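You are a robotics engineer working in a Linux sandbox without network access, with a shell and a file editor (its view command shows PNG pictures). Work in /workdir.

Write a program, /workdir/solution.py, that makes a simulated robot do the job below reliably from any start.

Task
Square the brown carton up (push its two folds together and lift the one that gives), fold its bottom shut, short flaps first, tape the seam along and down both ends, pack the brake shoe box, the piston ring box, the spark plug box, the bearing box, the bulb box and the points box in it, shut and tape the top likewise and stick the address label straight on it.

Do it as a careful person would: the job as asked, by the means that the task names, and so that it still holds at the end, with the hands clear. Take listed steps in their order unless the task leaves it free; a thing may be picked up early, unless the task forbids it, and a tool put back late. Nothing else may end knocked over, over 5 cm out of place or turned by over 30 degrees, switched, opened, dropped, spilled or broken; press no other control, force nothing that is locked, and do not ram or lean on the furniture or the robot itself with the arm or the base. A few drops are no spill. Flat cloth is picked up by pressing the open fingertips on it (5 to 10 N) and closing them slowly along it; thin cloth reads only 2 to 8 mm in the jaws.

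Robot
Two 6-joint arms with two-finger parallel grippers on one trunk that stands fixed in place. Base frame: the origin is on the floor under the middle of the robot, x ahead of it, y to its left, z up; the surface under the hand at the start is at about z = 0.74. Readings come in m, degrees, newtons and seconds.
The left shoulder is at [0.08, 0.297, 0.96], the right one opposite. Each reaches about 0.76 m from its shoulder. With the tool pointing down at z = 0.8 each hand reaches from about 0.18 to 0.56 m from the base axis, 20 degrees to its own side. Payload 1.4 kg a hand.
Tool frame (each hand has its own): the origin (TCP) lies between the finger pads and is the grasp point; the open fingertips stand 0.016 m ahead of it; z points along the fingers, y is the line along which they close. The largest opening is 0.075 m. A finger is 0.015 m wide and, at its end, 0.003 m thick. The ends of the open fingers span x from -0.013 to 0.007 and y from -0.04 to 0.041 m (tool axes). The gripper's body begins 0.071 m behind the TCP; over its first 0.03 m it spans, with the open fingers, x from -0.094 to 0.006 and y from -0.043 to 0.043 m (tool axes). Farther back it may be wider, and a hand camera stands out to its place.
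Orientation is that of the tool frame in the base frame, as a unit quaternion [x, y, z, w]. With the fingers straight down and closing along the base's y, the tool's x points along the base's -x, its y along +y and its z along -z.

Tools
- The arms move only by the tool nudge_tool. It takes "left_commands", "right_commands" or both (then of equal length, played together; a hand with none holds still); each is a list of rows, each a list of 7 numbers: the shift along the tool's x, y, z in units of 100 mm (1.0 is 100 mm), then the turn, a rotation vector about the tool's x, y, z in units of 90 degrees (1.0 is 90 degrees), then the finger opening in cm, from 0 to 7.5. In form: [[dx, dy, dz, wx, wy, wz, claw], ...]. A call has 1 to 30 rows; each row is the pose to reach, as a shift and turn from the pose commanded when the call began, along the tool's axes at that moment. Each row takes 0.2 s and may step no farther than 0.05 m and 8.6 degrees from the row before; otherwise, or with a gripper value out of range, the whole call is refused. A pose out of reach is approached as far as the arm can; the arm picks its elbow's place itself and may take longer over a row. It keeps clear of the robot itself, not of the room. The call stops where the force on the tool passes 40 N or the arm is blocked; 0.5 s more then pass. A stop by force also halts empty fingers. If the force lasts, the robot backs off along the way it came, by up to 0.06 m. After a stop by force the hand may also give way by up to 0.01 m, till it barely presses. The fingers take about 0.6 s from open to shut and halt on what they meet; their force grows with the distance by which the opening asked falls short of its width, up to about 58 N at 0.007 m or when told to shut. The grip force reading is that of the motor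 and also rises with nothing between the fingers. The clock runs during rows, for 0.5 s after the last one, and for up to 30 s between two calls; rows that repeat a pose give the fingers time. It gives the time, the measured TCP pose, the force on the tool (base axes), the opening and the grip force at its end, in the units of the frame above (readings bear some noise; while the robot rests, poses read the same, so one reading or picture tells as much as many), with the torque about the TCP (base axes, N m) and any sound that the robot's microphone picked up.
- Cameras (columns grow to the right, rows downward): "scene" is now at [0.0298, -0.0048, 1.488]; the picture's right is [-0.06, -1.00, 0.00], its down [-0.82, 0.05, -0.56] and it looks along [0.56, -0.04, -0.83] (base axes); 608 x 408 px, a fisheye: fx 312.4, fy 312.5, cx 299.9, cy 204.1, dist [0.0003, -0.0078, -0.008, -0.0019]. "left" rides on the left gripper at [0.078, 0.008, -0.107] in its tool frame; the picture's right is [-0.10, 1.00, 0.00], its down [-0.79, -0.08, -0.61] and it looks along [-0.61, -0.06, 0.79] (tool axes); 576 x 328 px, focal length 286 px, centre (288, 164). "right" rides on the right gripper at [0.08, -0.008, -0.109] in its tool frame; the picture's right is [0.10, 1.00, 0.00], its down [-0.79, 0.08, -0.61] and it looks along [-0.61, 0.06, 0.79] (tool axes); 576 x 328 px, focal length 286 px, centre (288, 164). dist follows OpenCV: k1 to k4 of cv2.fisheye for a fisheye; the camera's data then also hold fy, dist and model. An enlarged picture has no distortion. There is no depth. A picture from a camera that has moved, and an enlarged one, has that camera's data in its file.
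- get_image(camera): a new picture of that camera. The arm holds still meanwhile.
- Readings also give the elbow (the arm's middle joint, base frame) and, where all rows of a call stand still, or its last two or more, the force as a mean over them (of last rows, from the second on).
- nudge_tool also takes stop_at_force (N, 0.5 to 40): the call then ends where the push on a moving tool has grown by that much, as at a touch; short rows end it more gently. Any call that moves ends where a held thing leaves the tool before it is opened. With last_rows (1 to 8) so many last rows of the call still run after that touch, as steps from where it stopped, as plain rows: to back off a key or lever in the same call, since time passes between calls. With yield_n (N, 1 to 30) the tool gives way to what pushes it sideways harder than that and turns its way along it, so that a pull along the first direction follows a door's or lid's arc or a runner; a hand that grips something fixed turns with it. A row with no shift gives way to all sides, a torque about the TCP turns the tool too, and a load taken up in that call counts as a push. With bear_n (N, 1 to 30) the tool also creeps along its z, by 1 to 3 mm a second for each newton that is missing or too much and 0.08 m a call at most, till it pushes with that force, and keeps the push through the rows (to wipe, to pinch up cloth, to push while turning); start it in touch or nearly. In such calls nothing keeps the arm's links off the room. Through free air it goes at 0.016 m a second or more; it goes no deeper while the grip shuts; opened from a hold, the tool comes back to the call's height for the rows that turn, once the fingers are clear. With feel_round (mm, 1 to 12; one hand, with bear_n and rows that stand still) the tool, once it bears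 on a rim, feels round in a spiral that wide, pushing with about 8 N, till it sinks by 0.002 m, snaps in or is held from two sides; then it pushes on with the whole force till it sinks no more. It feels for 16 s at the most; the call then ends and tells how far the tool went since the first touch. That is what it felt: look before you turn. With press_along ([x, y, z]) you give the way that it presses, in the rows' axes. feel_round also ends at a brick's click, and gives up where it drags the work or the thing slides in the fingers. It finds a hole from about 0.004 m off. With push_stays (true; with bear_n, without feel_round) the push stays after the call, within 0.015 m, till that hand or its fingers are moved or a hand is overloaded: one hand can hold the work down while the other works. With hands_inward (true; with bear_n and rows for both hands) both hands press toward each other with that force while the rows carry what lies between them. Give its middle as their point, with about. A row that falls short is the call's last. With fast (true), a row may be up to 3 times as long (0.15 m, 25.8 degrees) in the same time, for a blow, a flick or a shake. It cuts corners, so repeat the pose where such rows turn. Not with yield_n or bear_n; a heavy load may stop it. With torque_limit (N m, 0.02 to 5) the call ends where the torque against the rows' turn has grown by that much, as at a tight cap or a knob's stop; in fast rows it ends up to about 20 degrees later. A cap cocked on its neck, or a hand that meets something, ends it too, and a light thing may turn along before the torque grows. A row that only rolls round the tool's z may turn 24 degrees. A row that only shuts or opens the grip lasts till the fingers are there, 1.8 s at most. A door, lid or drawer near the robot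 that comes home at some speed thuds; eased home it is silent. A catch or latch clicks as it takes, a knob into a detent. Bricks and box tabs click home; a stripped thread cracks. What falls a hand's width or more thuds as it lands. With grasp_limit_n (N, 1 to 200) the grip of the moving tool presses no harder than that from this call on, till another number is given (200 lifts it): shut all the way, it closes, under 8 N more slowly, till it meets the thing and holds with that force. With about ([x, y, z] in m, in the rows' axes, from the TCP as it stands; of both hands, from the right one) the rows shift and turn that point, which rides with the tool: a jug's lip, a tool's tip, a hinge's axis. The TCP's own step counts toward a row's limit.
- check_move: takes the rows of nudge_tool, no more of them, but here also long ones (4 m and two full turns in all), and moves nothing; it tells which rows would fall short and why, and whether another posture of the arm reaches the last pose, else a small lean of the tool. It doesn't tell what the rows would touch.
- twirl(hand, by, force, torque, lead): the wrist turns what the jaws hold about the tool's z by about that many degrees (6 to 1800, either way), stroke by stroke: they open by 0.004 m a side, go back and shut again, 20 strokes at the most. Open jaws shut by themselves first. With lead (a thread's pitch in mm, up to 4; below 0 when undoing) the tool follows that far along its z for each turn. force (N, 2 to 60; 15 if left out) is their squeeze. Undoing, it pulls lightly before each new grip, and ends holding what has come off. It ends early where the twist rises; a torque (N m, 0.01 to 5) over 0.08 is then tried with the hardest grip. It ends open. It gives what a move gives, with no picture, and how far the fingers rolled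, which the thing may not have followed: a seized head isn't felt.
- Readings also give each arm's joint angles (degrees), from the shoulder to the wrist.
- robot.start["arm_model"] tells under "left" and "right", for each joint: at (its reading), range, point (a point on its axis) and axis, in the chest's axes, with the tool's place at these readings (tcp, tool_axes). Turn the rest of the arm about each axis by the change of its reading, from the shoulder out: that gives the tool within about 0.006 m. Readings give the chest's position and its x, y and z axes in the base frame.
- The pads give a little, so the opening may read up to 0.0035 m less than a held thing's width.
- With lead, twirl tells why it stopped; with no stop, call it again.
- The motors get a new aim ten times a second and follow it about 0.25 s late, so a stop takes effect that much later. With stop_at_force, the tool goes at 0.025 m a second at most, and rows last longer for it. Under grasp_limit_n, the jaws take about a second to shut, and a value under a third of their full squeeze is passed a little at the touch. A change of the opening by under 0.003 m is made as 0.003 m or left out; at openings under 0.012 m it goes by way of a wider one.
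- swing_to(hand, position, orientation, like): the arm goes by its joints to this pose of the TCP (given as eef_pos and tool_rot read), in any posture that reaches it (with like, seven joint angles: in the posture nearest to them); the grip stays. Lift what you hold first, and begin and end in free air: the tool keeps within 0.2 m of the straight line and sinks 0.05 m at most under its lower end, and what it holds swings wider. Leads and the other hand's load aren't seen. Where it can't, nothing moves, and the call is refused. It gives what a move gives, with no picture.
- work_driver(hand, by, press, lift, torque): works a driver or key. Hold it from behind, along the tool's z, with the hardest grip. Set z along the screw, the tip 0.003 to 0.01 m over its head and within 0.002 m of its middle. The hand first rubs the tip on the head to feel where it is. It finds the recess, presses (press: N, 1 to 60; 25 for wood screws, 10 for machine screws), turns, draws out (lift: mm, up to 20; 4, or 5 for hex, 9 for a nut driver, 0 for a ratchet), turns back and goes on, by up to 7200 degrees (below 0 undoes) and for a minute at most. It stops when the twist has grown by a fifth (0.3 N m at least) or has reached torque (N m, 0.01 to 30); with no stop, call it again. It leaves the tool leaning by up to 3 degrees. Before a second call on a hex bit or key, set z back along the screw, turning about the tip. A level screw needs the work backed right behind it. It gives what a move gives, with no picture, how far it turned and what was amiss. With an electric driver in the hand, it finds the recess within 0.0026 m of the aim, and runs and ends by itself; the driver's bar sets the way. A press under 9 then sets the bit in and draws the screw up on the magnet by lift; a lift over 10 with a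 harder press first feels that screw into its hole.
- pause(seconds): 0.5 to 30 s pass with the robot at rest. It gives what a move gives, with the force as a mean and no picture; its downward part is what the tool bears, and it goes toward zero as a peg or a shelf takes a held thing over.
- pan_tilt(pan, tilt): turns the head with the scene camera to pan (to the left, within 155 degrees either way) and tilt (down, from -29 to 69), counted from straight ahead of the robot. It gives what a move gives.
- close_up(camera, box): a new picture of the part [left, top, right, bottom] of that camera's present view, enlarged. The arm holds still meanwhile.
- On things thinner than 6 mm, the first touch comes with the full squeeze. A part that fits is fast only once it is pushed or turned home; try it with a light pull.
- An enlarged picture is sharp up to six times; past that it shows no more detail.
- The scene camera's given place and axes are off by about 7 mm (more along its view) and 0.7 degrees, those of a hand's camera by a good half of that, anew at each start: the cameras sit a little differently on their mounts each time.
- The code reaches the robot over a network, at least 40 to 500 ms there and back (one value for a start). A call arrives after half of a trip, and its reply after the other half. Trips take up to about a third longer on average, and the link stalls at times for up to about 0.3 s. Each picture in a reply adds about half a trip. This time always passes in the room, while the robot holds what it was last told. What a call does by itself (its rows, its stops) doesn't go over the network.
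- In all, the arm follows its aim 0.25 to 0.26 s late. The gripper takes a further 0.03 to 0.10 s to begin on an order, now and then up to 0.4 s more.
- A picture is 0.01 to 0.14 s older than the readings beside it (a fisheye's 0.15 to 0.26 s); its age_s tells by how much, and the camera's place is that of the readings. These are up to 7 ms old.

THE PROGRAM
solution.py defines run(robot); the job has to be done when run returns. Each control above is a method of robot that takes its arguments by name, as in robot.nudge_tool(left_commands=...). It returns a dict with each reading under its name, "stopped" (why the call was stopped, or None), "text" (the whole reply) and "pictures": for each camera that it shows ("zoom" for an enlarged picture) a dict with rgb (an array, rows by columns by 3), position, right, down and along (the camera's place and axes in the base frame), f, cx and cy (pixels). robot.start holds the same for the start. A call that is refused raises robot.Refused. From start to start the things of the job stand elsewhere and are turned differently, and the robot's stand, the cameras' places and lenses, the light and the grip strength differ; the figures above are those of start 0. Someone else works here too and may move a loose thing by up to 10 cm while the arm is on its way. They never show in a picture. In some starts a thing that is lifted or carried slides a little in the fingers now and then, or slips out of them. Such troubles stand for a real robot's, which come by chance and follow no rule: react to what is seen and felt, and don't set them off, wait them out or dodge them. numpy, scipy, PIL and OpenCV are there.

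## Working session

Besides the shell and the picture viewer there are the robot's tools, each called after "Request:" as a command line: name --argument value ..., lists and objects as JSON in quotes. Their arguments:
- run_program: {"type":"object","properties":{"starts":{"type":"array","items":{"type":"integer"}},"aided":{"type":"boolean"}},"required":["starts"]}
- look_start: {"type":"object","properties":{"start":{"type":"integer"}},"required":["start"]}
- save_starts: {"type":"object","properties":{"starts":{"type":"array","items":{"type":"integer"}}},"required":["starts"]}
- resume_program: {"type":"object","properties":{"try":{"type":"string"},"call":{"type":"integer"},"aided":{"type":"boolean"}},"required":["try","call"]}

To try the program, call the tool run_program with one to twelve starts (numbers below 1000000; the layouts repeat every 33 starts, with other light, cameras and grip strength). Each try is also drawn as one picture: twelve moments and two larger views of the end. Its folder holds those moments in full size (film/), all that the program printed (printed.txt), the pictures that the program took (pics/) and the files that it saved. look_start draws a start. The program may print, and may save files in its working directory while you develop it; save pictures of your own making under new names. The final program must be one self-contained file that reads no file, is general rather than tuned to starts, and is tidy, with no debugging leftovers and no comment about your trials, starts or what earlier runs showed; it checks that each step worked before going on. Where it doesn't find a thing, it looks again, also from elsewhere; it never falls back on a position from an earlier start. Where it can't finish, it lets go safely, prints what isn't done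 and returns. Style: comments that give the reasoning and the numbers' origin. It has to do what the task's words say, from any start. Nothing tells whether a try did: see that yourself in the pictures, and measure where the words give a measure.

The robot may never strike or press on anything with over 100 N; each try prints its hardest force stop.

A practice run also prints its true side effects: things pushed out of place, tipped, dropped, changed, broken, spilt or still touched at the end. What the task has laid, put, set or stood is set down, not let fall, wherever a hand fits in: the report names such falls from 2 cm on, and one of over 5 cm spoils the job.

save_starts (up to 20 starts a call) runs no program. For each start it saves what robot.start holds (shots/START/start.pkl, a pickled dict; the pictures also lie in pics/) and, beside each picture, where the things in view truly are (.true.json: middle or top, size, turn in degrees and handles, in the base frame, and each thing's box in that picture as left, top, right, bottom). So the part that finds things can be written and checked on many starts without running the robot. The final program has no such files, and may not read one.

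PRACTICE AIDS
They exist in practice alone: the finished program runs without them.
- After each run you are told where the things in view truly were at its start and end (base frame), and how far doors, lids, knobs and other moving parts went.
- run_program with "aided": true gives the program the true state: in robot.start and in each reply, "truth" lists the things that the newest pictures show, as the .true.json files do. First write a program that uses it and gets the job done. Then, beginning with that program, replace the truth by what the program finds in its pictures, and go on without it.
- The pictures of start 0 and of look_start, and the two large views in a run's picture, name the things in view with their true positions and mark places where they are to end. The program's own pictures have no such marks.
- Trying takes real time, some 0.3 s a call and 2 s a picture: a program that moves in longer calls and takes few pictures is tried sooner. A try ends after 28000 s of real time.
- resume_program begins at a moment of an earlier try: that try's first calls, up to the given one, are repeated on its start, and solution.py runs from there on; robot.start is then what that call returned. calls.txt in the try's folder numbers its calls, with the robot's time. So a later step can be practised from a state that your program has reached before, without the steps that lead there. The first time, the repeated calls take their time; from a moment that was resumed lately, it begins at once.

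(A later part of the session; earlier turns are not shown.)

```bash
cd /workdir; cat src/g_boxes.py
```

```text
# ------------------------------------------------------------------------------------------ boxes

@dataclass
class Berth:
    """A box's place in the carton and how it is held for it.

    The hand fits into the carton only upright and in its near half, and its camera stops it 4 cm
    above the floor. So a box is taken by its near end with the fingers tilted forwards: with the
    hand upright again, its far end reaches down to the floor.
    """

    along: float  # where along the carton
    lean: float  # of the hand towards the nearer end wall, to keep its body off it
    floor: float  # the height of what it is put on, above the carton's floor
    tilt: float  # of the fingers when they take it
    height: float  # of the fingertips above its underside
    inset: float  # of the fingertips from its near end


# The low boxes go to the ends and the stack to the middle, which leaves the short flaps room to be
# bent in past level.
BERTHS = {
    "spark plug box": Berth(-0.077, -18, 0, 20, 0.013, 0.022),
    "points box": Berth(0.075, 18, 0, 20, 0.011, 0.018),
    "brake shoe box": Berth(-0.032, 0, 0, 10, 0.019, 0.026),
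    "bulb box": Berth(0.026, 0, 0, 10, 0.021, 0.02),
    "bearing box": Berth(0, 0, 0.038, 0, 0.009, 0.02),
    "piston ring box": Berth(0, 0, 0.06, 0, 0.007, 0.02),
}
BOX_GRIP = 20  # N: holds the heaviest box by its end, and dents none


@dataclass
class Grasp:
    """A way to take a box across its y, or with arrays for fields, many ways."""

    box: Block
    tilt: float  # of the fingers, towards the box's x
    inset: float
    height: float
    lean: float = 0.0  # the jaws may be out of level and askew; shutting, they bring the box round
    skew: float = 0.0

    @property
    def jaws(self):
        return min(WIDE, 2 * self.box.half[1] + 0.024)

    def pose(self):
        box, inset, height = self.box, np.array(self.inset)[..., None], np.array(self.height)[..., None]
        return (box.centre + (inset - box.half[0]) * box.axes[..., 0] + (height - box.half[2]) * Z,
                box.axes @ rot(Z, self.skew) @ rot(X, self.lean) @ rot(Y, -self.tilt) @ DOWN)

    def ease(self, bench, arm, things):
        return bench.ease_from_above(arm, *self.pose(), things, self.jaws)

    def pick(self, index):
        return replace(self, **{key: value[index] for key, value in vars(self).items()
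                                if isinstance(value, np.ndarray)})


def facings(box):
    """The box with its x along each way from which the jaws can span it."""
    turns = [Block(box.centre, box.axes @ rot(Z, 90 * k), box.half[[k % 2, 1 - k % 2, 2]])
             for k in range(4)]
    return [turn for turn in turns if 2 * turn.half[1] < WIDE - 0.015]


def packing_grasp(bench, name, box, things):
    """The left hand's grasp for putting a box in its berth, or None if it lies awkwardly."""
    berth, found = BERTHS[name], [(0.6, None)]
    tilts = np.arange(-5.0, min(berth.tilt + 21, 31), 5)
    for facing in facings(box):
        if facing.half[0] >= facing.half[1] and facing.axes[0, 0] > -0.3:
            grasps = Grasp(facing, tilts, berth.inset, berth.height)
            ease = grasps.ease(bench, bench.left, things)
            merit = np.minimum(ease, 1.1) - 0.01 * abs(tilts - berth.tilt) * (ease > 0.9)
            found.append((merit.max(), grasps.pick(merit.argmax())))
    return max(found, key=lambda f: f[0])[1]


def carrying_grasps(bench, box, things):
    """The plainest grasp for each arm, facing and tilt, the best first."""
    found = []
    for arm, facing in product(bench.arms, facings(box)):
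        half = facing.half
        tilt, inset, lean, skew = grid(range(-10, 59, 4), (0.009, 0.014, 0.022, min(half[0], 0.04)),
                                       (-16, -7, 0, 7, 16), (-20, 0, 20))
        grasps = Grasp(facing, tilt, inset, 0, lean, skew)
        # The lower finger stays 4 mm off the table and the upper one 6 mm below the box's top.
        rise = grasps.jaws / 2 * abs(sin(lean))
        grasps.height = np.maximum(0.005 + 0.007 * abs(sin(tilt)) + rise, half[2])
        grasps.height = np.maximum(grasps.height, (2 * half[2] - 0.007 - rise) * (tilt > 50))
        ease = grasps.ease(bench, arm, things)
        usable = (ease > 0.4) & (grasps.height + rise < 2 * half[2] - 0.006)
        merit = (np.minimum(ease, 1.2) - 0.006 * abs(tilt) - 0.02 * abs(lean) - 0.02 * abs(skew)
                 + np.minimum(inset / half[0], 0.7) - 0.2 * (half[0] < half[1]))
        for low in range(-10, 59, 12):
            if (group := np.flatnonzero(usable & (tilt >= low) & (tilt < low + 12))).size:
                best = group[merit[group].argmax()]
                found.append((merit[best], arm, grasps.pick(best)))
    return sorted(found, key=lambda f: -f[0])


def take_box(bench, arm, name, grasp):
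    box = grasp.box
    bench.descend(arm, name, Goal(*grasp.pose(), grasp.jaws))
    axes = (rot(Y, -grasp.tilt) @ DOWN).T
    centre = axes @ ((box.centre - arm.tip) @ box.axes * (1, 0, 1))  # the jaws centre it
    bench.lift(arm, Load(name, Block(centre, axes, box.half), box, 2 * box.half[1]), BOX_GRIP)


def free_places(bench, box, things):
    """A stack of places at which a box and the fingers beside it have room."""
    edge, cell = bench.eyes.edge, 0.005
    xs, ys = np.arange(edge - 0.1, 0.85, cell), np.arange(-0.25, 0.8, cell)
    cells = grid(xs, ys, [TABLE + 0.004], [0]).T.reshape(len(xs), len(ys), 4)
    room = np.min([thing.gap(cells) for thing in things] + [cells[..., 0] - edge + 0.015], 0)
    x, y, yaw = grid(np.arange(edge + 0.04, 0.68, 0.015), np.arange(-0.1, 0.64, 0.015),
                     range(-105, 106, 15))
    centres, axes = np.c_[x, y, x * 0 + TABLE + box.half[2]], rot(Z, yaw)
    footprint = grid(np.linspace(-1, 1, 7), np.linspace(-1, 1, 5), [0]) * (box.half + 0.014 * Y)[:, None]
    covered = (centres[..., None] + axes @ footprint)[:, :2] - vec(xs[0], ys[0])[:, None]
    free = room[tuple(np.rint(covered / cell).astype(int).swapaxes(0, 1))].min(1) > 0.012
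    return Block(centres[free], axes[free], box.half)


def awkwardness(bench, place, zone):
    """How bad a place, or each of a stack, is for a box that the left hand is to pack: in metres
    from the best one, which is straight ahead of the left arm with the box pointing at it."""
    askew = bearing(place.axes[..., 0]) - bearing(place.centre - bench.left.base)
    askew = wrap(askew + 90 * (place.half[0] < place.half[1]), 90 if np.ptp(place.half[:2]) == 0 else 180)
    return (norm(place.centre[..., :2] - (0.42, 0.38)) + 0.001 * abs(askew)
            + 0.5 * intrudes(place, zone))


def intrudes(place, zone):
    points = grid(np.linspace(-1, 1, 5), (-1, 0, 1), [0]).T * place.half
    points = place.centre[..., None, :] + points @ np.swapaxes(place.axes, -1, -2)
    spheres = np.concatenate([points, 0 * points[..., :1]], -1)
    return np.any([part.gap(spheres).min(-1) < 0 for part in zone], 0)


def carry_box(bench, name, zone):
    """Carry a box out of the zone to where it can be taken for packing, or else part of the way.
    False if no arm can make it lie better than it does."""
    box = bench.items[name]
    things = bench.things(box)
    later = bench.things(box, bench.carton) + packing_place(bench).blocks()

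    def cost(place):
        return awkwardness(bench, place, zone) + 0.3 * (not packing_grasp(bench, name, place, later))

    bar, plan = cost(box) - 0.04, None
    grasps = carrying_grasps(bench, box, things)
    for merit, arm, grasp in grasps[:8]:
        handicap = 0.3 * (grasps[0][0] - merit)
        places = free_places(bench, grasp.box, things)
        rough = awkwardness(bench, places, zone) + handicap
        reached = slack(arm.inverse(*replace(grasp, box=places, lean=0, skew=0).pose())) > 8
        order = [k for k in np.argsort(rough) if reached[k] and rough[k] < bar][:900]
        places = Block(places.centre[order], places.axes[order], places.half)
        ease = replace(grasp, box=places, lean=0, skew=0).ease(bench, arm, things)
        for k in np.flatnonzero(ease > min(0.7, grasp.height / 0.02))[:40]:
            place = Block(places.centre[k], places.axes[k], places.half)
            if rough[order[k]] < bar and (full := cost(place) + handicap) < bar:
                bar, plan = full, (arm, grasp, place)
    if plan:
        arm, grasp, place = plan
        take_box(bench, arm, name, grasp)
        bench.put_down(arm, place)
        if place.half[0] < place.half[1]:
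            bench.items[name] = lying(place.centre, yaw_of(place) + 90, box.half)
    return bool(plan)


def turn_box(bench, name):
    """Push one end of a far box that lies crosswise, so that its other end swings towards the arm.
    Pushed at an end, a bar turns about the point 0.21 of its length past its middle."""
    box = bench.items[name]
    things, half = bench.things(box), box.half
    tilt, roll = grid(range(10, 71, 10), (-90, -45, 0, 45, 90))
    found = [(0.5, None, None)]
    for arm in bench.arms:
        out = bearing(box.centre - arm.base)
        askew = wrap(out - yaw_of(box), 180)
        if abs(askew) < 30 or half[0] < 0.03:
            continue
        sense, pivot = np.sign(askew), box.centre - 0.42 * half[0] * heading(out - askew)
        yaws = out - np.linspace(askew, 15 * sense, 6)
        stages = [lying(pivot + 0.42 * half[0] * heading(yaw), yaw, half) for yaw in yaws]
        tips = [stage.centre + stage.axes @ vec(half[0] - 0.01, -sense * (half[1] + gap), 0.013 - half[2])
                for stage, gap in zip(stages[:1] + stages + stages[-1:], (0.02, *[0.002] * 6, 0.015))]
        axes = tilted(out, tilt, roll)
        ease = np.minimum(bench.ease_from_above(arm, tips[0], axes, things + [box], 0),
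                          bench.ease_from_above(arm, tips[-2], axes, things, 0))
        merit = np.minimum(ease, 1.2) - 0.003 * tilt - 0.001 * abs(roll)
        if min(part.gap(stages[-1].points()).min() for part in bench.fixtures) > 0:
            found.append((merit.max(), arm, [Goal(tip, axes[merit.argmax()], 0) for tip in tips], stages))
    _, arm, path, *stages = max(found, key=lambda f: f[0])
    if arm:
        bench.descend(arm, name, path[0])
        bench.rig.move({arm: path[1:]}, step=0.006)
        bench.items[name] = stages[0][-1]
        bench.rig.move({arm: path[-1].moved(0.07 * Z)})
    return bool(arm)


def shift_box(bench, name, zone, depth=2):
    """Make one move towards a better place for a box. If the hands can't get at it, first move
    one of those that lie before it."""
    box = bench.see(name)
    if carry_box(bench, name, zone) or turn_box(bench, name):
        bench.rest()
        bench.see(name)
        return
    out = bearing(box.centre - bench.left.base)
    lane = lying(box.centre - 0.07 * heading(out), out, vec(0.15, 0.085, 0.05))
    others = [other for other in bench.boxes() if other != name and intrudes(bench.items[other], [lane])]
    if not others or not depth:
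        raise Trouble(f"the {name} can't be got at")
    nearest = min(others, key=lambda other: norm(bench.items[other].centre - lane.centre))
    shift_box(bench, nearest, zone + [lane], depth - 1)


def packing_place(bench):
    """Where the carton stands for packing: near and a little to the left, for the left hand."""
    return Carton(vec(max(0.39, bench.eyes.edge + 0.075), max(0.08, bench.spot[1]), 0), 0, inverted=False)


def squaring_place(bench):
    """Where the flat carton is squared: the right hand needs room between it and the gun."""
    return Tube(vec(bench.spot[0] + 0.025, max(0.02, beside_gun(bench) + 0.34), 0), 0, 0)


def make_room(bench):
    """Clear the boxes from where the carton will be squared and turned, and from behind there."""
    x, y = squaring_place(bench).centre[:2]
    left = packing_place(bench).centre[1] + 0.11
    zone = [lying((0.5, left - 0.4), 0, vec(0.4, 0.4, 0.05)),
            lying((x - 0.01, max(y + 0.19, left + 0.04) - 0.4), 0, vec(0.16, 0.4, 0.05)),
            lying((x + 0.045, y + 0.15), 0, vec(0.06, 0.1, 0.05))]  # the left hand lies low here
    # Boxes are put down 5 mm clear of the zone, so that one put a little short may stay.
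    wider = [replace(part, half=part.half + 0.005) for part in zone]
    for _ in range(3 * len(BOXES)):
        amiss = [name for name in BOXES if intrudes(bench.items[name], zone)]
        if not amiss:
            return
        name = min(amiss, key=lambda name: norm(bench.items[name].centre - bench.left.base))
        bench.attempt(shift_box, name, wider)
    raise Trouble("there is no good place for the " + name)


def pack_box(bench, name, grasp):
    rig, arm, berth, carton = bench.rig, bench.left, BERTHS[name], bench.carton
    take_box(bench, arm, name, grasp)
    held = arm.load.thing
    axes = carton.axes @ rot(X, berth.lean) @ rot(Y, 3) @ DOWN
    # The box ends 10 mm from the near wall, and the hand's body as far from the far one.
    hangs = -(held.corners() @ axes[2]).min()
    height = max(TABLE + 2 * CARD + berth.floor + hangs, 0.785 + 0.0003 * abs(berth.lean))
    inside = Goal(carton.at(-0.038, berth.along, 0) * FLAT + height * Z, axes, 0)
    clear = carton.top + FLAP + 0.015 + hangs

    def at(z):
        return inside.moved(axes[:, 2] * (z - height) / axes[2, 2])

    bench.approach({arm: at(clear)})
    bench.check_hold(arm)
    for z in np.linspace(clear, height, 4)[1:]:
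        rig.move({arm: at(z)}, step=0.012, turn=4, hold=1)
        arm.correct([X, Y] if z < height + 0.01 else np.eye(3))
    bench.let_go(arm, arm.load.width + 0.007)
    rig.move({arm: at(clear)}, step=0.015)
    bench.rest(arm)


def pack_next(bench):
    """Pack a box that lies handy, or else make one lie so. The stack comes last."""
    slide(bench, packing_place(bench))
    lowest = min(BERTHS[name].floor for name in bench.boxes())
    names = sorted((name for name in bench.boxes() if BERTHS[name].floor == lowest),
                   key=lambda name: norm(bench.items[name].centre - bench.left.base))

    def grasp(name):
        return packing_grasp(bench, name, bench.items[name], bench.things(bench.items[name]))

    name = next(filter(grasp, names), names[0])
    bench.see(name)
    if grasp(name):
        pack_box(bench, name, grasp(name))
    else:
        carton = bench.carton.blocks()[0]  # the carton hides what lies close behind it
        shift_box(bench, name, [Block(carton.centre + 0.08 * X, carton.axes, carton.half + (0.1, 0.03, 0))])


def pack(bench):
    for _ in range(4 * len(BOXES)):
        if not bench.boxes():
            return
        bench.attempt(pack_next)
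    raise Trouble("the boxes don't come to hand")
```

```bash
cd /workdir; cat src/i_tape.py src/j_label.py; cat dev/mk.py; cat dev/look.py; cat dev/x2.py; ls dev
```

```text
# ------------------------------------------------------------------------------------------- tape

GUN_TILTS, TAPING_TILT = np.arange(0, 41, 5), 15  # of the fingers on the handle


def gun_grasps(gun, reverse, tilts):
    """Fingertip points and tool axes on the handle, from above.

    The gun lies pointing away from the robot, and can only be taken with the hand's body towards
    the roller. To tape, the wrist needs the reverse grasp; so the gun is parked crosswise, where
    both are in reach, and taken anew. With the body over the roll, the hand has to keep back.
    """
    axes = rot(Y, -np.asarray(tilts, float)) @ DOWN @ rot(Z, 180 * reverse)
    along = [-0.046 if reverse else np.interp(tilt, (0, 25), (-0.066, -0.048)) for tilt in tilts]
    return gun.origin + grid(along, [-0.016], [-0.021]).T @ gun.axes.T, gun.axes @ axes


def gun_ease(bench, gun, reverse, things):
    tilts = [TAPING_TILT] if reverse else GUN_TILTS
    return bench.ease_from_above(bench.right, *gun_grasps(gun, reverse, tilts), things, 0.06)


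def parking_room(bench, gun, things):
    """How far a lying gun keeps from the things, the turning carton and the table's edge."""
    spheres = gun.points()
    return min(min(thing.gap(spheres).min() for thing in things),
               (norm(spheres[:, :2] - bench.spot[:2]) - spheres[:, 3]).min() - 0.14,
               gun.centre[0] - bench.eyes.edge - 0.04)


def parking_place(bench):
    """A place for the gun, out of the carton's way, where both grasps are in reach."""
    things = bench.things(bench.items[GUN], bench.carton)
    here, options = gun_ease(bench, bench.items[GUN], False, things), []
    for x, y, yaw in grid(np.arange(bench.eyes.edge + 0.02, bench.eyes.edge + 0.22, 0.015),
                          np.arange(-0.4, -0.12, 0.015), range(-110, -39, 5)).T:
        gun = Gun(vec(x, y, Gun.HEIGHT), rot(Z, yaw))
        if (room := parking_room(bench, gun, things)) > 0:
            ease = min(np.minimum(here, gun_ease(bench, gun, False, things)).max(),
                       gun_ease(bench, gun, True, things)[0])
            options.append((min(ease, 1.3) + min(room / 0.03, 1.3) + min(ease, room / 0.02, 1), gun))
    if not options:
        raise Trouble("there is no room to park the tape gun")
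    return max(options, key=lambda option: option[0])[1]


def take_gun(bench, reverse, tilt):
    arm, gun = bench.right, bench.items[GUN]
    (tip,), (axes,) = gun_grasps(gun, reverse, [tilt])
    bench.descend(arm, GUN, Goal(tip, axes, 0.06))
    gripped = (gun.at(Gun.GRIP) - arm.tip) @ axes * (1, 0, 1)  # the jaws centre the handle
    held = Gun(gripped - axes.T @ gun.axes @ Gun.GRIP, axes.T @ gun.axes)
    bench.lift(arm, Load(GUN, held, gun, Gun.HANDLE, Gun.WEIGHT, held.at(Gun.ROLLER)), 200)


def move_gun(bench, place):
    """Carry the gun to a place, with the hand's body over the roll."""
    gun = bench.items[GUN]
    ease = np.minimum(*(gun_ease(bench, at, False, bench.things(gun)) for at in (gun, place)))
    take_gun(bench, False, GUN_TILTS[np.argmax(np.minimum(ease, 1) - 0.005 * abs(GUN_TILTS - 20))])
    bench.gun_home = bench.gun_home or gun
    bench.put_down(bench.right, place)
    bench.rest()
    if shifted(place, bench.see(GUN), 0.025, 12, 360):
        raise Trouble("the tape gun is not where it was put")


def lay_tape(bench):
    """Run the tape up the far end wall, along the seam and down the near one, and cut it."""
    rig, left, right = bench.rig, bench.left, bench.right
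    carton = bench.see_carton()
    across, ahead = carton.axes[:, 0], carton.axes[:, 1]
    reach = Gun.ROLLER_RADIUS + CARD / 2  # from the fold lines to the roller's axle

    def gun_goal(along, above, lean):
        """The gun stands on its roller, with the handle leaning forwards."""
        axes = carton.axes @ rot(X, -lean) @ np.column_stack([-Z, -Y, -X])
        return right.holding(Gun(carton.at(0, along, above) - axes @ Gun.ROLLER, axes))

    def roll(along, above, lean, forward=0, down=0, step=0.006, hold=0):
        """Move the roller, pushing so; gives where along and how far above the top it has got."""
        goal = replace(gun_goal(along, above, lean), push=forward * ahead - down * Z)
        rig.move({right: goal}, step=step, turn=3, hold=hold)
        right.correct([across] + [ahead] * (not forward) + [Z] * (not down), gain=0.5)
        return ((right.contact() - carton.at(0, 0, 0)) @ carton.axes)[1:]

    def straddle(along, above, jaws, force=0):
        return Goal(carton.at(0, along, 0.003 + above), carton.axes @ tilted(-90, 42, 0), jaws,
                    -force * Z)

    def steady(out, above, force=0):
        axes = rot(Z, carton.yaw - SEAM_YAW) @ tilted(-85, 49, -118)
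        return Goal(carton.at(0.052 + out, 0.03, 0.003 + above), axes, 0, -force * Z)

    bench.go({right: gun_goal(-LONG - 0.07, -0.03, 0)})
    rig.settle(right)
    bench.check_hold(right)
    held = bench.eyes.seek("the tape gun", bench.eyes.held_gun, right, right.load.thing)
    right.load = replace(right.load, thing=held, contact=held.at(Gun.ROLLER))
    # The open left hand straddles the seam and presses both long flaps shut.
    bench.approach({left: straddle(0.06, 0.08, WIDE)})
    rig.move({left: [straddle(0.06, 0.05, WIDE), straddle(0.06, 0, WIDE, 10)]}, step=0.008, hold=2)
    rig.move({left: straddle(0.06, 0, 0.035, 13)}, hold=5)
    carton = bench.carton = replace(carton, flaps=np.full(4, 90.0))

    rig.heard.clear()
    roll(-LONG - 0.035, -0.05, 0, step=0.015, hold=1)
    roll(-LONG - reach - 0.004, -0.05, 0)
    wall = roll(-LONG - reach, -0.05, 0, forward=5, hold=3)[0]
    along, above = roll(wall, -0.015, 0, forward=4)
    for height in np.arange(-0.011, 0.035, 0.004):  # up in small steps until the wall gives out
        if along < wall + 0.006:
            along, above = roll(wall, height, 0, forward=3)
    along = roll(max(along, wall + 0.015), above, 0, forward=1, down=2)[0]
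    roll(max(along, wall + 0.025), reach, 0, down=4)
    for along in (-0.07, -0.035, 0):
        roll(along, reach, np.interp(along, (-0.1, 0), (0, 5)), down=4)
    # The tape now holds the flaps; the left hand moves aside and holds the carton instead.
    rig.move({left: [straddle(0.06, 0, 0.035), straddle(0.11, 0.04, 0.035)]}, step=0.012)
    rig.move({left: straddle(0.11, 0.04, 0).moved(0.08 * across)})
    bench.go({left: steady(0.02, 0.04)})
    rig.move({left: [steady(0, 0), steady(0, 0, 16)]}, step=0.008)
    # The handle leans ever farther forwards, so that the roller can reach down the near wall.
    for along in np.arange(0.015, 0.091, 0.015):
        top = roll(along, reach, 5 + 450 * along, down=5.5)[1]
    # Pressed on the corner the roller would stick, so it goes round it free.
    for along, above in ((0.094, 0.002), (LONG + reach + 0.008, 0.002),
                         (LONG + reach + 0.008, -0.026), (LONG + reach + 0.003, -0.026)):
        roll(along, top + above, 48)
    roll(LONG + reach, top - 0.026, 48, forward=-5.5, hold=1)
    for above in np.arange(0.036, 0.081, 0.011):
        roll(LONG + reach, top - above, 48, forward=-5.5, step=0.004)
    # Drawn away from the wall and raised, the gun brings its blade onto the tape.
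    for away in np.arange(0.004, 0.13, 0.02):
        roll(LONG + reach + away, -0.06 + 0.3 * away, 48 - 300 * away)
    rig.move({left: [steady(0, 0.005), steady(0.06, 0.05)]}, step=0.012)
    roll(LONG + 0.1, 0.06, 10, step=0.02)
    bench.rest(left)


def tape(bench):
    slide(bench, replace(bench.carton, centre=bench.spot, yaw=SEAM_YAW))
    gun = bench.see(GUN)
    if not bench.gun_home or gun_ease(bench, gun, True, bench.things(gun))[0] < 0.3:
        move_gun(bench, parking_place(bench))
    take_gun(bench, True, TAPING_TILT)
    lay_tape(bench)
    bench.put_down(bench.right, bench.right.load.source)
    bench.rest()
    if bench.see_carton().flaps.min() < 70:
        raise Trouble("the tape does not hold the flaps")


def return_gun(bench):
    if shifted(bench.gun_home, bench.see(GUN), 0.025, 12, 360):
        move_gun(bench, bench.gun_home)


# ------------------------------------------------------------------------------------------ label

LABEL_INSET = 0.04  # from the label's middle to the fingertips, on its free end


def label_axes(yaw, swing):
    """Jaws above and below a level label, the fingers dipping by 30 degrees and swung aside."""
    return rot(Z, yaw) @ rot(Y, 30) @ rot(Z, swing) @ frame(X, Z)


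def take_label(bench):
    """Pinch the end that overhangs the feeder and draw the label off. Gives the hand's swing."""
    rig, arm, eyes = bench.rig, bench.right, bench.eyes
    label = bench.label = eyes.seek("the label", eyes.label, bench.label.centre, LABEL_HEIGHT)
    inwards = label.axes[:, 0]
    tip = label.centre - LABEL_INSET * inwards
    things = bench.things(bench.feeder)
    swings = np.arange(-45, 11, 5.0)
    axes = label_axes(yaw_of(label), swings)
    ease = np.min([bench.ease(arm, tip + by, axes, things, 0.03) for by in
                   (0, -0.05 * inwards, 0.12 * Z - 0.1 * inwards)], 0)
    best = np.argmax(np.minimum(ease, 2) - 0.02 * abs(swings))
    grasp = Goal(tip, axes[best], 0.022)
    bench.go({arm: grasp.moved(0.06 * Z - 0.05 * inwards, jaws=0.03)})
    rig.move({arm: grasp.moved(-0.045 * inwards, jaws=0.03)}, step=0.015)
    rig.settle(arm)
    rig.move({arm: grasp}, step=0.008, hold=1)
    arm.correct()
    rig.move({arm: grasp}, hold=1)
    rig.grip(arm, 0, 20)
    rig.move({arm: arm.aim.moved(0.12 * Z - 0.1 * inwards)}, step=0.008)
    hanging = Block(0.035 * Z, np.eye(3), vec(0.04, 0.025, 0.055))
    arm.load = Load(LABEL, hanging)
    return swings[best]


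def stick_label(bench):
    """Lay the label on the top, its long side along the seam, and press it on."""
    rig, left, right = bench.rig, bench.left, bench.right
    slide(bench, replace(bench.carton, centre=bench.spot, yaw=LABEL_YAW))
    swing = take_label(bench)
    bench.rest(right)
    carton = bench.see_carton()

    def place(ahead, above):
        return carton.at(-0.028, -ahead, above)

    def lay(ahead, above, jaws=0):
        return Goal(place(ahead, above), label_axes(carton.yaw - 90, swing), jaws)

    def press(ahead, above, force=0):
        return Goal(place(ahead, above), tilted(-45, 45, -60), 0, -force * Z)

    bench.approach({right: lay(-0.025, 0.095)})
    # The free end droops and touches first; the hand comes down along the arc of the paper.
    rig.move({right: [lay(-0.025, 0.07), lay(-0.035, 0.05), lay(-0.045, 0.025), lay(-0.05, 0.01)]},
             step=0.008, hold=1)
    right.load = None
    bench.go({left: press(0.035, 0.05)})
    rig.move({left: [press(0.035, 0.003), press(0.035, 0.003, 5)]}, step=0.01, hold=2)
    rig.grip(right, 0.01)
    rig.move({right: lay(-0.085, 0.014, 0.01)}, step=0.005)
    rig.move({right: lay(-0.15, 0.05, 0.01)}, step=0.012)
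    bench.rest(right)
    # Wiping would drag the label along, so it is pressed on spot by spot.
    rig.move({left: [press(0.035, 0.003), press(0.035, 0.02)]}, step=0.01)
    for ahead in (0, -0.04):
        rig.move({left: [press(ahead, 0.02), press(ahead, 0.003), press(ahead, 0.003, 6)]},
                 step=0.01, hold=2)
        rig.move({left: [press(ahead, 0.003), press(ahead, 0.02)]}, step=0.01)
    rig.move({left: left.aim.moved(0.04 * Z)})
    bench.rest()
    label = bench.eyes.seek("the label", bench.eyes.label, place(0, 0), carton.top + CARD)
    if abs(wrap(yaw_of(label) - bench.see_carton().yaw, 90)) > 8:
        print("The label is not straight.")


"""mk.py [last] [run first]: build solution.py with the wrapper; 'final' builds it plain"""
import os,sys,glob,pickle,zlib,base64
src=''.join(open(f).read() for f in sorted(glob.glob('/workdir/src/[a-w]_*.py'))); a=sys.argv[1:]
if a[:1]!=['final']:
    last=int(a[0]) if a else 99; first=0; st=None
    if len(a)>1:
        first=int(a[2]); ck=pickle.load(open(f'/workdir/runs/{a[1]}/ck{first:02d}.pkl','rb')); st=base64.b64encode(zlib.compress(pickle.dumps(ck))).decode(); print('resume at call',ck[0])
    if os.environ.get('X'): src+=open(os.environ['X']).read()
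    src+=f'\nFIRST,LAST,STATE={first},{last},{st!r}\n'+open('/workdir/dev/wrap.py').read()
open('/workdir/solution.py','w').write(src); compile(src,'s','exec')
def look(bench, tag=''):
    bench.rig.read(bench.rig.robot.get_image(camera='scene')); T=D.fresh
    note('   ',tag,true_carton(),*['%s=%.1f'%(n[13:],v['now']) for n,v in T.items() if n.endswith('wall') and 'now' in v])
def look(bench, tag=''):
    bench.rig.read(bench.rig.robot.get_image(camera='scene')); T=D.fresh
    note('   ',tag,true_carton(),*['%s=%.1f'%(n[13:],v['now']) for n,v in T.items() if n.endswith('wall') and 'now' in v])
def x_test(bench):
    rig, start = bench.rig, bench.see_carton()
    point = start.centre - .025 * start.axes[:, 0]
    def goal(side, t, z, gap, force=0):
        axes = rot(Z, start.yaw)
        tool = axes @ rot(Y, 43.5 * t - 35) @ rot(X, -45 * side) @ DOWN @ rot(Z, -40 * side)
        return Goal(point + axes @ vec(0, side * (LONG + gap), z), tool, 0, axes @ vec(0, -side * force, 0))
    bench.approach({arm: goal(arm.side, 0, .817, 0.035) for arm in bench.arms}); look(bench)
    for F in (0,1,2,3,4,5,6,8):
        rig.move(both(bench, goal, [(0, .817, 0.001,F)]), step=0.008, hold=2); look(bench,F)
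    rig.move(both(bench, goal, [(0, .817, 0.001,0),(0,.817,.03)]), step=0.008, hold=2); look(bench,'free')
STEPS=STEPS[:3]+(('test',x_test),)
base.py
crop.py
dry.py
e1.py
e2.py
e3.py
e4.py
e5.py
e6.py
e7.py
ed.py
g1.py
g2.py
g3.py
g4.py
g5.py
g6.py
geo.py
gun0.py
h1.py
h2.py
h3.py
kin.py
last.py
last_.py
lay.py
lg.sh
lib0.py
lib1.py
look.py
mk.py
mk.sh
mont.py
rep.py
stands.json
t1.py
t10.py
t11.py
t12.py
t13.py
t14.py
t15.py
t16.py
t17.py
t18.py
t19.py
t2.py
t20.py
t21.py
t22.py
t23.py
t24.py
t25.py
t26.py
t27.py
t28.py
t29.py
t3.py
t4.py
t5.py
t6.py
t7.py
t8.py
t9.py
vis.py
wrap.py
x1.py
x2.py
```

```bash
cd /workdir; cat dev/wrap.py dev/lg.sh dev/ed.py; cat dev/h1.py | head -150
```

```text
# ================================================================ development wrapper
import pickle, base64, zlib, time, traceback
np.set_printoptions(precision=3, suppress=True, linewidth=220)
class D: n = 0; t = 0; truth = {}; fresh = {}; log = open('log.txt', 'w', buffering=1); views = []; rec = open('eyes.pkl', 'wb'); bench = None; last = None
def note(*a): print('%3d %6.1f' % (D.n, D.t), *a, file=D.log)
def freeze(o):
    if isinstance(o, Arm) and freeze.deep: return ('@arm', o.name)
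    if type(o).__name__ in ('Goal', 'Load', 'Block', 'Tube', 'Carton', 'Gun'): return ('@', type(o).__name__, freeze(vars(o)))
    if isinstance(o, dict): return {k: freeze(v) for k, v in o.items()}
    if isinstance(o, (list, tuple)): return [freeze(v) for v in o]
    return o
freeze.deep = True
def thaw(o):
    if isinstance(o, tuple) and o[0] == '@': return globals()[o[1]](**thaw(o[2]))
    if isinstance(o, dict): return {k: thaw(v) for k, v in o.items()}
    if isinstance(o, list): return [thaw(v) for v in o]
    return o
def parts_of(b): return {'bench': b, 'eyes': b.eyes, 'left': b.left, 'right': b.right}
def snapshot(b): return {k: freeze({n: v for n, v in vars(o).items() if n not in ('rig', 'eyes', 'left', 'right', 'arms', 'head')}) for k, o in parts_of(b).items()}
class Proxy:
    def __init__(s, r): s.r = r; s.start = r.start; s.Refused = r.Refused
    def __getattr__(s, name):
        def call(**k):
            rep = getattr(s.r, name)(**k); D.n += 1; D.t = rep.get('t', D.t); D.last = rep
            D.fresh = {t['name']: t for t in rep.get('truth') or []}; D.truth.update(D.fresh)
            x = [l for l in rep['text'].split('\n') if l.startswith(('heard', 'stopped')) or 'reach' in l]
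            if rep['stopped'] or x: note('   !', rep['stopped'] or '', *[l[:150] for l in x])
            return rep
        return call
def true_carton():
    T = D.truth; t = T.get('brown carton')
    if not t: return ''
    o = 'T%s y%d t%d' % (np.array(t['centre']), wrap(t['yaw'] + 90 - 45, 180) + 45, t['tilt'])
    if t['tilt'] > 80:
        y = t['yaw'] + 90; c = vec(*t['centre']) + heading(y) * SHORT; o = 'T%s y%d t%d' % (c, wrap(y - 45, 180) + 45, t['tilt'])
    return o + ' ' + ' '.join(''.join(w[0] for w in n.split()[2:]) + '=%.0f' % v['now'] for n, v in sorted(T.items()) if n.startswith('brown carton') and 'now' in v and abs(v['now']) > 3 and (n.endswith('flap') or 'right' in n))
def overlay(v, parts, name):
    im = cv2.resize(v.picture['rgb'], v.shape[::-1], interpolation=cv2.INTER_AREA)[..., ::-1].copy()
    im[v.hidden] = im[v.hidden] // 2 + np.uint8([60, 0, 0])
    for p in parts: cv2.drawContours(im, cv2.findContours(v.draw([p]), 0, 1)[0], -1, (0, 255, 0))
    cv2.imwrite('o%03d_%s.jpg' % (D.n, name), im)
def watch(cls, name, after):
    f = getattr(cls, name)
    def g(s, *a, **k):
        D.views = []; r = f(s, *a, **k)
        try:
            after(s, r, *a)
            pickle.dump(dict(n=D.n, name=name, args=freeze(a), result=freeze(r) if name != 'fingertip' else None, views=[v[:2] for v in D.views], state=snapshot(D.bench), truth=dict(D.truth)), D.rec); D.rec.flush()
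        except Exception: note(traceback.format_exc())
        return r
    setattr(cls, name, g)
_view = Eyes.view
def view(s, *a, **k):
    v = _view(s, *a, **k); D.views.append((D.n, np.packbits(v.hidden), v)); return v
Eyes.view = view
def a_carton(s, r, g, *a):
    note('carton', r and '%s %s' % (type(r).__name__, r.numbers().round(3)), true_carton()); overlay(D.views[-1][2], (r or g[0]).parts(), 'carton')
def err(r, n, turn=0, period=180):
    t = D.truth.get(n)
    if not r or not t: return r and (r.centre, round(yaw_of(r)))
    c = r.origin if isinstance(r, Gun) else r.centre
    return '%s y%.0f err %s %.0f%s' % (c, yaw_of(r), ((c - t['centre']) * 1e3).round(), wrap(yaw_of(r) - t['yaw'] - turn, period), ' tilt %d' % t['tilt'] if t['tilt'] else '')
def a_box(s, r, n, g, c): note(n, err(r, n, 0, 90)); (r or overlay(D.views[-1][2], g.parts(), 'box'))
def a_gun(s, r, *a): note('gun', err(r, 'red tape gun', 0, 360)); overlay(D.views[-1][2], r.parts() if r else [], 'gun')
def a_label(s, r, *a): note('label', err(r, 'address label', 90)); overlay(D.views[-1][2], r.parts() if r else [], 'label')
def world(arm, g): return Gun(arm.tip + arm.axes @ g.origin, arm.axes @ g.axes)
def a_held(s, r, arm, h):
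    t = D.fresh.get('red tape gun'); w = world(arm, r or h)
    note('held gun', bool(r), 'roller moved', ((w.at(Gun.ROLLER) - world(arm, h).at(Gun.ROLLER)) * 1e3).round(), t and ('origin err', ((w.origin - t['centre']) * 1e3).round(), 'handle err', ((w.at(vec(-.094, -.016, 0)) - t['handles'][0]) * 1e3).round()))
    overlay(D.views[-1][2], w.parts(), 'held')
watch(Eyes, 'carton', a_carton); watch(Eyes, 'box', a_box); watch(Eyes, 'gun', a_gun); watch(Eyes, 'label', a_label); watch(Eyes, 'held_gun', a_held)
watch(Eyes, 'fingertip', lambda s, r, arm: note('tip', arm.name, arm.tip, r and ((r[1] - r[0].project(arm.tip)) / r[0].scale(arm.tip) * 1e3).round(1)))
_move = Rig.move
def move(s, paths, *a, **k):
    try: _move(s, paths, *a, **k)
    finally:
        note('    ', *['%s %s e%s r%.0f%s o%.1f' % (arm.name[0], arm.contact(), ((arm.contact() - arm.contact(arm.aim)) * 1e3).round().astype(int), norm(turn_between(arm.axes, arm.aim.axes)), ' F%.0f' % norm(arm.aim.push) if arm.aim.push.any() else '', arm.opening * 1e3) for arm in paths], '| ' + true_carton() if 'brown carton' in D.fresh else '')
Rig.move = move
_print = print
def print(*a, **k):
    if 'file' not in k: note('PRINT', *a)
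    _print(*a, **k)
def traced(name):
    f = globals()[name]
    def g(*a, **k):
        note('>', name, *[x for x in a[1:] if isinstance(x, (str, bool))]); return f(*a, **k)
    globals()[name] = g
for _n in 'calibrate shift_box carry_box turn_box take_box pack_box drag_flat slide tumble break_long_flaps press_long_flaps take_gun move_gun lay_tape take_label'.split(): traced(_n)
def staged(k, what, step):
    def g(b):
        if k < FIRST: return
        if k >= LAST: raise SystemExit
        pickle.dump((D.n, snapshot(b)), open('ck%02d.pkl' % k, 'ab')); note('=====', k, what, 'real %.0f' % (time.time() - T0))
        if k == 1: note('mount', b.eyes.mount * [1e3, 1e3, 1e3, 1, 1, 1], [(a.offsets, a.shift * 1e3) for a in b.arms], b.eyes.edge, b.eyes.wall, b.spot, [(f.centre[:2], f.half[:2]) for f in b.fixtures[1:]])
        return step(b)
    return what, g
T0 = time.time(); STEPS = tuple(staged(k, *s) for k, s in enumerate(STEPS))
_init = Bench.__init__
def init(s, robot):
    _init(s, robot); D.bench = s
    if STATE:
        D.n, st = pickle.loads(zlib.decompress(base64.b64decode(STATE)))
        for k, o in parts_of(s).items(): vars(o).update(thaw(st[k]))
        s.eyes.pan = None; s.eyes.turn(0)
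Bench.__init__ = init
_run = run
def run(robot):
    try: _run(Proxy(robot))
    except SystemExit: pass
    finally: note('END real %.0f' % (time.time() - T0)); _print('calls', D.n, 't', D.t, 'real %.0f' % (time.time() - T0))
#!/bin/bash
# lg.sh RUN FROM [TO]: part of a log
d=$(ls -d /workdir/runs/$1*|head -1); sed -n "/===== $2 /,/===== ${3:-99} /p" $d/log.txt | sed 's/(the readings are from.*//' | cut -c1-${W:-170} | if [ -z "$T" ]; then sed 's/| T.*//'; else cat; fi
def sub(f,a,b,n=1):
    f='/workdir/src/'+[g for g in __import__('os').listdir('/workdir/src') if g.startswith(f+'_')][0] if len(f)==1 else f
    s=open(f).read(); assert s.count(a)>=1,(f,a); open(f,'w').write(s.replace(a,b) if n==0 else s.replace(a,b,n))
def cut(f,a,b,new):
    f='/workdir/src/'+[g for g in __import__('os').listdir('/workdir/src') if g.startswith(f+'_')][0] if len(f)==1 else f
    s=open(f).read(); i=s.index(a); j=s.index(b,i) if b else len(s); open(f,'w').write(s[:i]+new+s[j:])
HS=(('left',1),('right',-1))
def lerp(a,b,t): return np.array(a,float)+(np.array(b,float)-a)*t
def turn_short(B,C,y0,C1,y1,top):
    def pose(s,t,half,F=0,up=0):
        R0=rot(Z,y0+(y1-y0)*t); R=rot(Z,(y0+(y1-y0)*t)*.5)@rot(Y,-25)@rot(X,-s*50)@DOWN@rot(Z,s*-20); h='left' if s>0 else 'right'
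        return pushed(h,tip(lerp(C,C1,t)+R0[:,1]*s*half+Z*(top-.035+up),R),R,-R0[:,1]*s*F)+(0,)
    B.go(**{h:[pose(s,0,.16,up=.04),pose(s,0,.13)] for h,s in HS})
    B.go(**{h:[pose(s,0,.113),pose(s,0,.113,3),pose(s,.5,.113,3),pose(s,1,.113,3),pose(s,1,.113,3),pose(s,1,.135)] for h,s in HS},v=.008,w=3)
    B.go(**{h:pose(s,1,.17,up=.08) for h,s in HS})
def turn_long(B,C,y0,C1,y1,top):
    def pose(s,t,half,up=0):
        y=y0+(y1-y0)*t; R0=rot(Z,y); k=(y-20)/48
        R=ypr(*(lerp((-89,61,-100),(-90,45,-97),k) if s>0 else lerp((0,45,45),(45,42,56),k)))
        return tip(lerp(C,C1,t)+R0@V(half,.08,0)*s+Z*(top-.03+up),R),R,0
    def pre(s):
        p,R,g=pose(s,0,.105,.06); return p+rot(Z,y0)[:,1]*s*.08,R,g
    for h,s in HS: B.joint(h,*pre(s))
    B.go(**{h:pose(s,0,.105) for h,s in HS})
    B.go(**{h:[pose(s,t,.078) for t in np.linspace(0,1,5)] for h,s in HS},v=.008,w=3,hold=2)
    B.go(**{h:[pose(s,1,.11),pose(s,1,.125,.07)] for h,s in HS})
def long_flaps(B,C,R0,top):
    def pose(s,a,out=0,F=0):
        k=np.clip(a/88,0,1); R=ypr(*(lerp((-76,52,-117),(-75,49,-92),k) if s>0 else lerp((83,44,124),(86,47,86),k)))
        n=Z*cs(a)[1]+R0[:,0]*s*cs(a)[0]; return pushed('left' if s>0 else 'right',tip(flap_pt(C,R0,top,X*s,.076,a,.05)+out,R),R,-n*F)+(0,)
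    for h,s in HS: B.joint(h,*pose(s,0,R0[:,0]*s*.05))
    B.go(**{h:[pose(s,a,F=np.interp(a,[-10,20,90],[0,3,5])) for a in np.linspace(-10,90,9)] for h,s in HS},v=.012,hold=18); B.pic('scene'); tr(B,'held'); B.st()
    B.go(**{h:[pose(s,a) for a in (80,50,20)]+[pose(s,20,R0[:,0]*s*.05+Z*.04)] for h,s in HS},v=.02); B.pic('scene'); tr(B,'free')
def state(B):
    B.pic('scene'); T=B.truth['brown carton']; y=T['yaw']+90; R0=rot(Z,y); tr(B)
    return V(*T['centre'][:2],0)+R0[:,0]*.0765,y,R0
def sf_pose(C,R0,top,s,a,F=0,r=.054):
    h='left' if s>0 else 'right'; g=np.interp(a,[0,60,100,150],[55,38,18,2]); b=np.interp(a,[0,100],[25,14] if s<0 else [-10,8])
    R=R0@rot(Y,-b)@rot(X,-s*g)@DOWN
    d=R0[:,1]*s; n=Z*cs(a)[1]+d*cs(a)[0]
    return pushed(h,tip(flap_pt(C,R0,top-.004,Y*s,.111,a,r)-R0[:,0]*.022,R),R,-n*F)+(0,)
def short_flaps(B,C,R0,top,a0=-25):
    def arc(A,F=0,**k): B.go(**{h:[sf_pose(C,R0,top,s,a,F) for a in A] for h,s in HS},**k)
    for h,s in HS: B.joint(h,*sf_pose(C,R0,top,s,a0))
    arc(np.linspace(a0+10,154,10),3.5,v=.02); B.read(B.r.pause(seconds=4)); B.pic('scene'); tr(B,'deep'); B.st()
    arc(np.linspace(150,45,6),v=.02); tr(B,'back')
    B.go(**{h:(B.a[h].cp+R0[:,1]*s*.06+Z*.04,) for h,s in HS})
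def lf_R(s,a):
    k=np.clip(a/88,0,1); return ypr(*(lerp((-76,52,-117),(-75,49,-92),k) if s>0 else lerp((83,44,124),(86,47,86),k)))
HN={1:'left',-1:'right'}
def press(s,P,R,F=V(0,0,0),g=0): return pushed(HN[s],tip(P,R),R,F)+(g,)
def fold_long(B,C,R0,top,s,first):
    d=R0[:,0]*s; back=C-d*.08+Z*(top-.012); Rb=lf_R(-s,0)
    def pt(a,r): return flap_pt(C,R0,top,X*s,.076,a,r)
    A={HN[s]:press(s,pt(0,.058)+d*.03,lf_R(s,0)),HN[-s]:press(-s,back-d*.03,Rb)}
    if first:
        for h in A: B.joint(h,*A[h])
    B.go(**A)
    P=[];Q=[]
    for a,r,F in ((0,.058,0),(8,.058,7),(20,.06,8),(35,.062,7),(50,.058,6),(70,.054,6),(90,.05,6)):
        n=Z*cs(a)[1]+d*cs(a)[0]; dn=Z*F*.3*cs(a)[0]
        P.append(press(s,pt(a,r),lf_R(s,a),-n*F-dn)); Q.append(press(-s,back,Rb,d*F*cs(a)[0]))
    B.go(**{HN[s]:P,HN[-s]:Q},v=.008,hold=15); B.pic('scene'); tr(B,'held')
    B.go(**{HN[s]:[press(s,pt(a,.055),lf_R(s,a)) for a in (70,45,20)]+[press(s,pt(0,.058)+d*.03,lf_R(s,0))],HN[-s]:[press(-s,back-d*.03,Rb)]*4},v=.02); tr(B,'free')
def hold1(C,R0,top,up=0,F=0,a=.07):
    R=R0@ypr(-90,42,0); return pushed('left',tip(C+R0[:,1]*a+Z*(top+.003+up),R),R,-Z*F)+(7.5,)
def jaw_fold(B,C,R0,top):
    trim={h:0. for h,s in HS}
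    def nominal(s,gam,out,hh):
        d=R0[:,0]*s
        R,w=jaw_R(d,gam,*((34,-5,-1) if s>0 else (15,1,1)))
        return tip(C+d*(.076+.003+out)+Z*(top+hh)+w*.039,R),R
    def pose(s,gam,out,hh,F=0):
        p,R=nominal(s,gam,out,hh); p1,R1=pushed(HN[s],p,R,-R0[:,0]*s*F)
        p1[2]=p[2]+.3*(p1[2]-p[2])+trim[HN[s]]
        return p1,R1,7.5
    def both(L,**k):
        B.go(**{h:[pose(s,*x) for x in L] for h,s in HS},**k)
        for h,s in HS:
            e=B.a[h].p-nominal(s,*L[-1][:3])[0]
            trim[h]-=.7*e[2]
    for h,s in HS: B.joint(h,*pose(s,38,.075,0))
    both([(38,.052,-.004)])
    both([(38,.04,-.004,4)],v=.008)
    both([(38,.02,-.004,7)],v=.008)
    both([(38,0,-.004,10)],v=.008,hold=2)
    both([(52,0,-.015,7)],v=.008,w=3)
    both([(62,0,-.015,6)],v=.008,w=3,hold=12); B.pic('scene'); tr(B,'turned')
    both([(52,0,-.015,0),(40,.01,0),(38,.075,.02)],v=.015,w=4)
def flatten_long(B,C,R0,top):
    def pose(s,a,out=0,F=0):
        n=Z*cs(a)[1]+R0[:,0]*s*cs(a)[0]; R=lf_R(s,a)
        return pushed(HN[s],tip(flap_pt(C,R0,top,X*s,.076,a,.05)+out,R),R,-n*F)+(0,)
    for h,s in HS: B.joint(h,*pose(s,15,R0[:,0]*s*.03))
    B.go(**{h:[pose(s,a,F=np.interp(a,[20,50,90],[0,4,7])) for a in np.linspace(20,90,7)] for h,s in HS},v=.012,hold=18); B.pic('scene'); tr(B,'held'); B.st()
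    B.go(**{h:[pose(s,a) for a in (80,60,40)]+[pose(s,40,R0[:,0]*s*.07+Z*.03)] for h,s in HS},v=.02)
def take_gun(B):
    B.joint('left',V(.25,.45,.98),DOWN,7.5)
    B.joint('right',V(.2,-.42,1.0),DOWN,6)
    z=zoom_at(B,'scene',V(.47,-.33,.77),.45)
    hd,yaw,hub=find_gun(z,V(.47,-.33)); print(hd,yaw,hub)
    G=rot(Z,yaw); R=G@gripR(0,0); p=hd+G[:,0]*.04
    B.go(right=[(p+Z*.2,R),(p+Z*.07,R,6)],hold=2)
    B.go(right=(p,R,6),v=.015,hold=2)
    B.go(right=(None,None,0),hold=4); B.st('grip','r')
    B.go(right=(p+Z*.1,R),v=.015)
    G=rot(Z,-80); p=V(.35,-.27,.769)
    B.go(right=[(p+Z*.1,G@gripR(0,0)),(p+Z*.04,None)])
    B.go(right=(p+Z*.003,None),v=.008,hold=2)
    B.go(right=(None,None,6),hold=3); B.go(right=(p+Z*.14,None))
    B.joint('right',V(.25,-.4,.98),DOWN); B.pic('scene')
    T=B.truth['red tape gun']; print(T); G=rot(Z,T['yaw']); p=V(*T['centre'])+G@GRIP; R=G@gripR(15,1); p[2]=.757
    B.joint('right',p-R[:,2]*.12,R); B.go(right=(p,R),v=.015,hold=2)
    B.go(right=(None,None,0),hold=4); gt(B,'grip')
    B.go(right=(p+Z*.2,None),v=.02,hold=2); B.pic('scene'); gt(B,'lift')
def park_gun(B):
    G=rot(Z,-80); R=G@gripR(15,1); p=V(.35,-.29,.759)
    B.joint('right',p+Z*.2,R,0); B.go(right=(p+Z*.06,R),hold=2); gt(B,'above')
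    B.go(right=(p+Z*.003,R),v=.008,hold=3); gt(B,'down')
    B.go(right=(None,None,6),hold=3); B.go(right=(p-R[:,2]*.13,R))
def turn_cw(B,C,y0,C1,y1,top):
    def pose(s,t,half,up=0):
        y=y0+(y1-y0)*t; R0=rot(Z,y)
        T=((-65,57,-69),(-77,57,-122),(-61,39,-130)) if s>0 else ((93,53,151),(91,59,123),(94,71,14))
        T=((-77,55,-100),(-77,55,-115),(-61,39,-130)) if s>0 else ((90,58,90),(91,60,80),(94,68,50))
        R=ypr(*[np.interp(y,(15,40,66),[t[i] for t in T]) for i in range(3)])
        return tip(lerp(C,C1,t)+R0@V(.05,half,0)*s+Z*(top-.037+up),R),R,0
    for h,s in HS: B.joint(h,*pose(s,0,.135,.055))
    B.go(**{h:pose(s,0,.13) for h,s in HS})
    B.go(**{h:[pose(s,t,.113) for t in np.linspace(0,1,7)] for h,s in HS},v=.008,w=3,hold=2)
    B.go(**{h:[pose(s,1,.14),pose(s,1,.16,.02)] for h,s in HS})
def pinch_R(s,b): return rot(Y,-b)@rot(X,-s*45)@DOWN@rot(Z,-s*40)
def quarter(B,C,R0,off,z0,zmax,z1,dx=0,F=6,n=14,dy=0):
    ax,ay=R0[:,0],R0[:,1]
    def pose(s,x,z,b,w,F=0):
        R=pinch_R(s,b*.75+5); return press(s,C+ax*x+Z*z+ay*(s*w+dy*np.clip((40-b)/58,0,1)),R,-ay*s*F+Z*.4*(F>0))
    def both(L,**k): B.go(**{h:[pose(s,*x) for x in L] for h,s in HS},**k)
    def show(t):
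        if QUIET and t not in ('free','low'): return
        B.pic('scene'); T=B.truth['brown carton']; o=''
        for h,s in HS:
            w=V(*B.truth['brown carton %s wall'%h]['centre']); a=B.a[h]; d=(a.p+a.R[:,2]*.016-w); c,sn=cs(T['tilt']-TL); x,z=d@ax,d[2]
            o+=' %s %d,%d,%d F%.1f'%(h[0],(x*c-z*sn)*1e3,(x*sn+z*c)*1e3,d@ay*s*1e3,a.f@ay*s)
        print(t,T['centre'],T['yaw'],T['tilt'],o)
    TL=B.truth['brown carton']['tilt']
    for h,s in HS: B.joint(h,*pose(s,off,z0+.03,40,.16))
    both([(off,z0,40,.135)],hold=1)
    both([(off,z0,40,.113),(off,z0,40,.112,F)],v=.008,hold=2); show('pinch')
    for t in np.arange(1,n+1)/n:
        both([(off+dx*t,z0+(zmax-z0)*np.sin(min(1,t*1.5)*np.pi/2),40-58*t,.112,F)],v=.006,w=3); show('%.2f'%t)
    both([(off+dx,z1+.02,-18,.112,F)],v=.01); show('low')
    both([(off+dx,z1-.003,-18,.112,F)],v=.006,hold=2); show('down')
    both([(off+dx,z1,-18,.125),(off+dx,z1+.02,-18,.16)],v=.01); show('free')
```

```bash
cd /workdir; ls runs | tail -12; ls runs/061_start0 | head -30; W=220 dev/lg.sh 061_start0 294 2>/dev/null | head -40; cat runs/061_start0/calls.txt | tail -5
```

```text
050_start6
051_start6
052_start6
053_start6
054_start2
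055_start2
056_start2
057_start0
058_start0
059_start0
060_start0
061_start0
calls.txt
ck02.pkl
ck03.pkl
eyes.pkl
film
film.png
log.txt
o230_carton.jpg
o234_carton.jpg
o238_carton.jpg
o242_carton.jpg
o267_carton.jpg
o271_carton.jpg
o275_carton.jpg
o282_carton.jpg
o288_carton.jpg
o294_carton.jpg
o295_carton.jpg
o299_carton.jpg
pics
printed.txt
solution.py
314 413.6 s get_image
315 414.8 s nudge_tool
316 414.9 s get_image
317 417.3 s nudge_tool
318 417.4 s get_image
```

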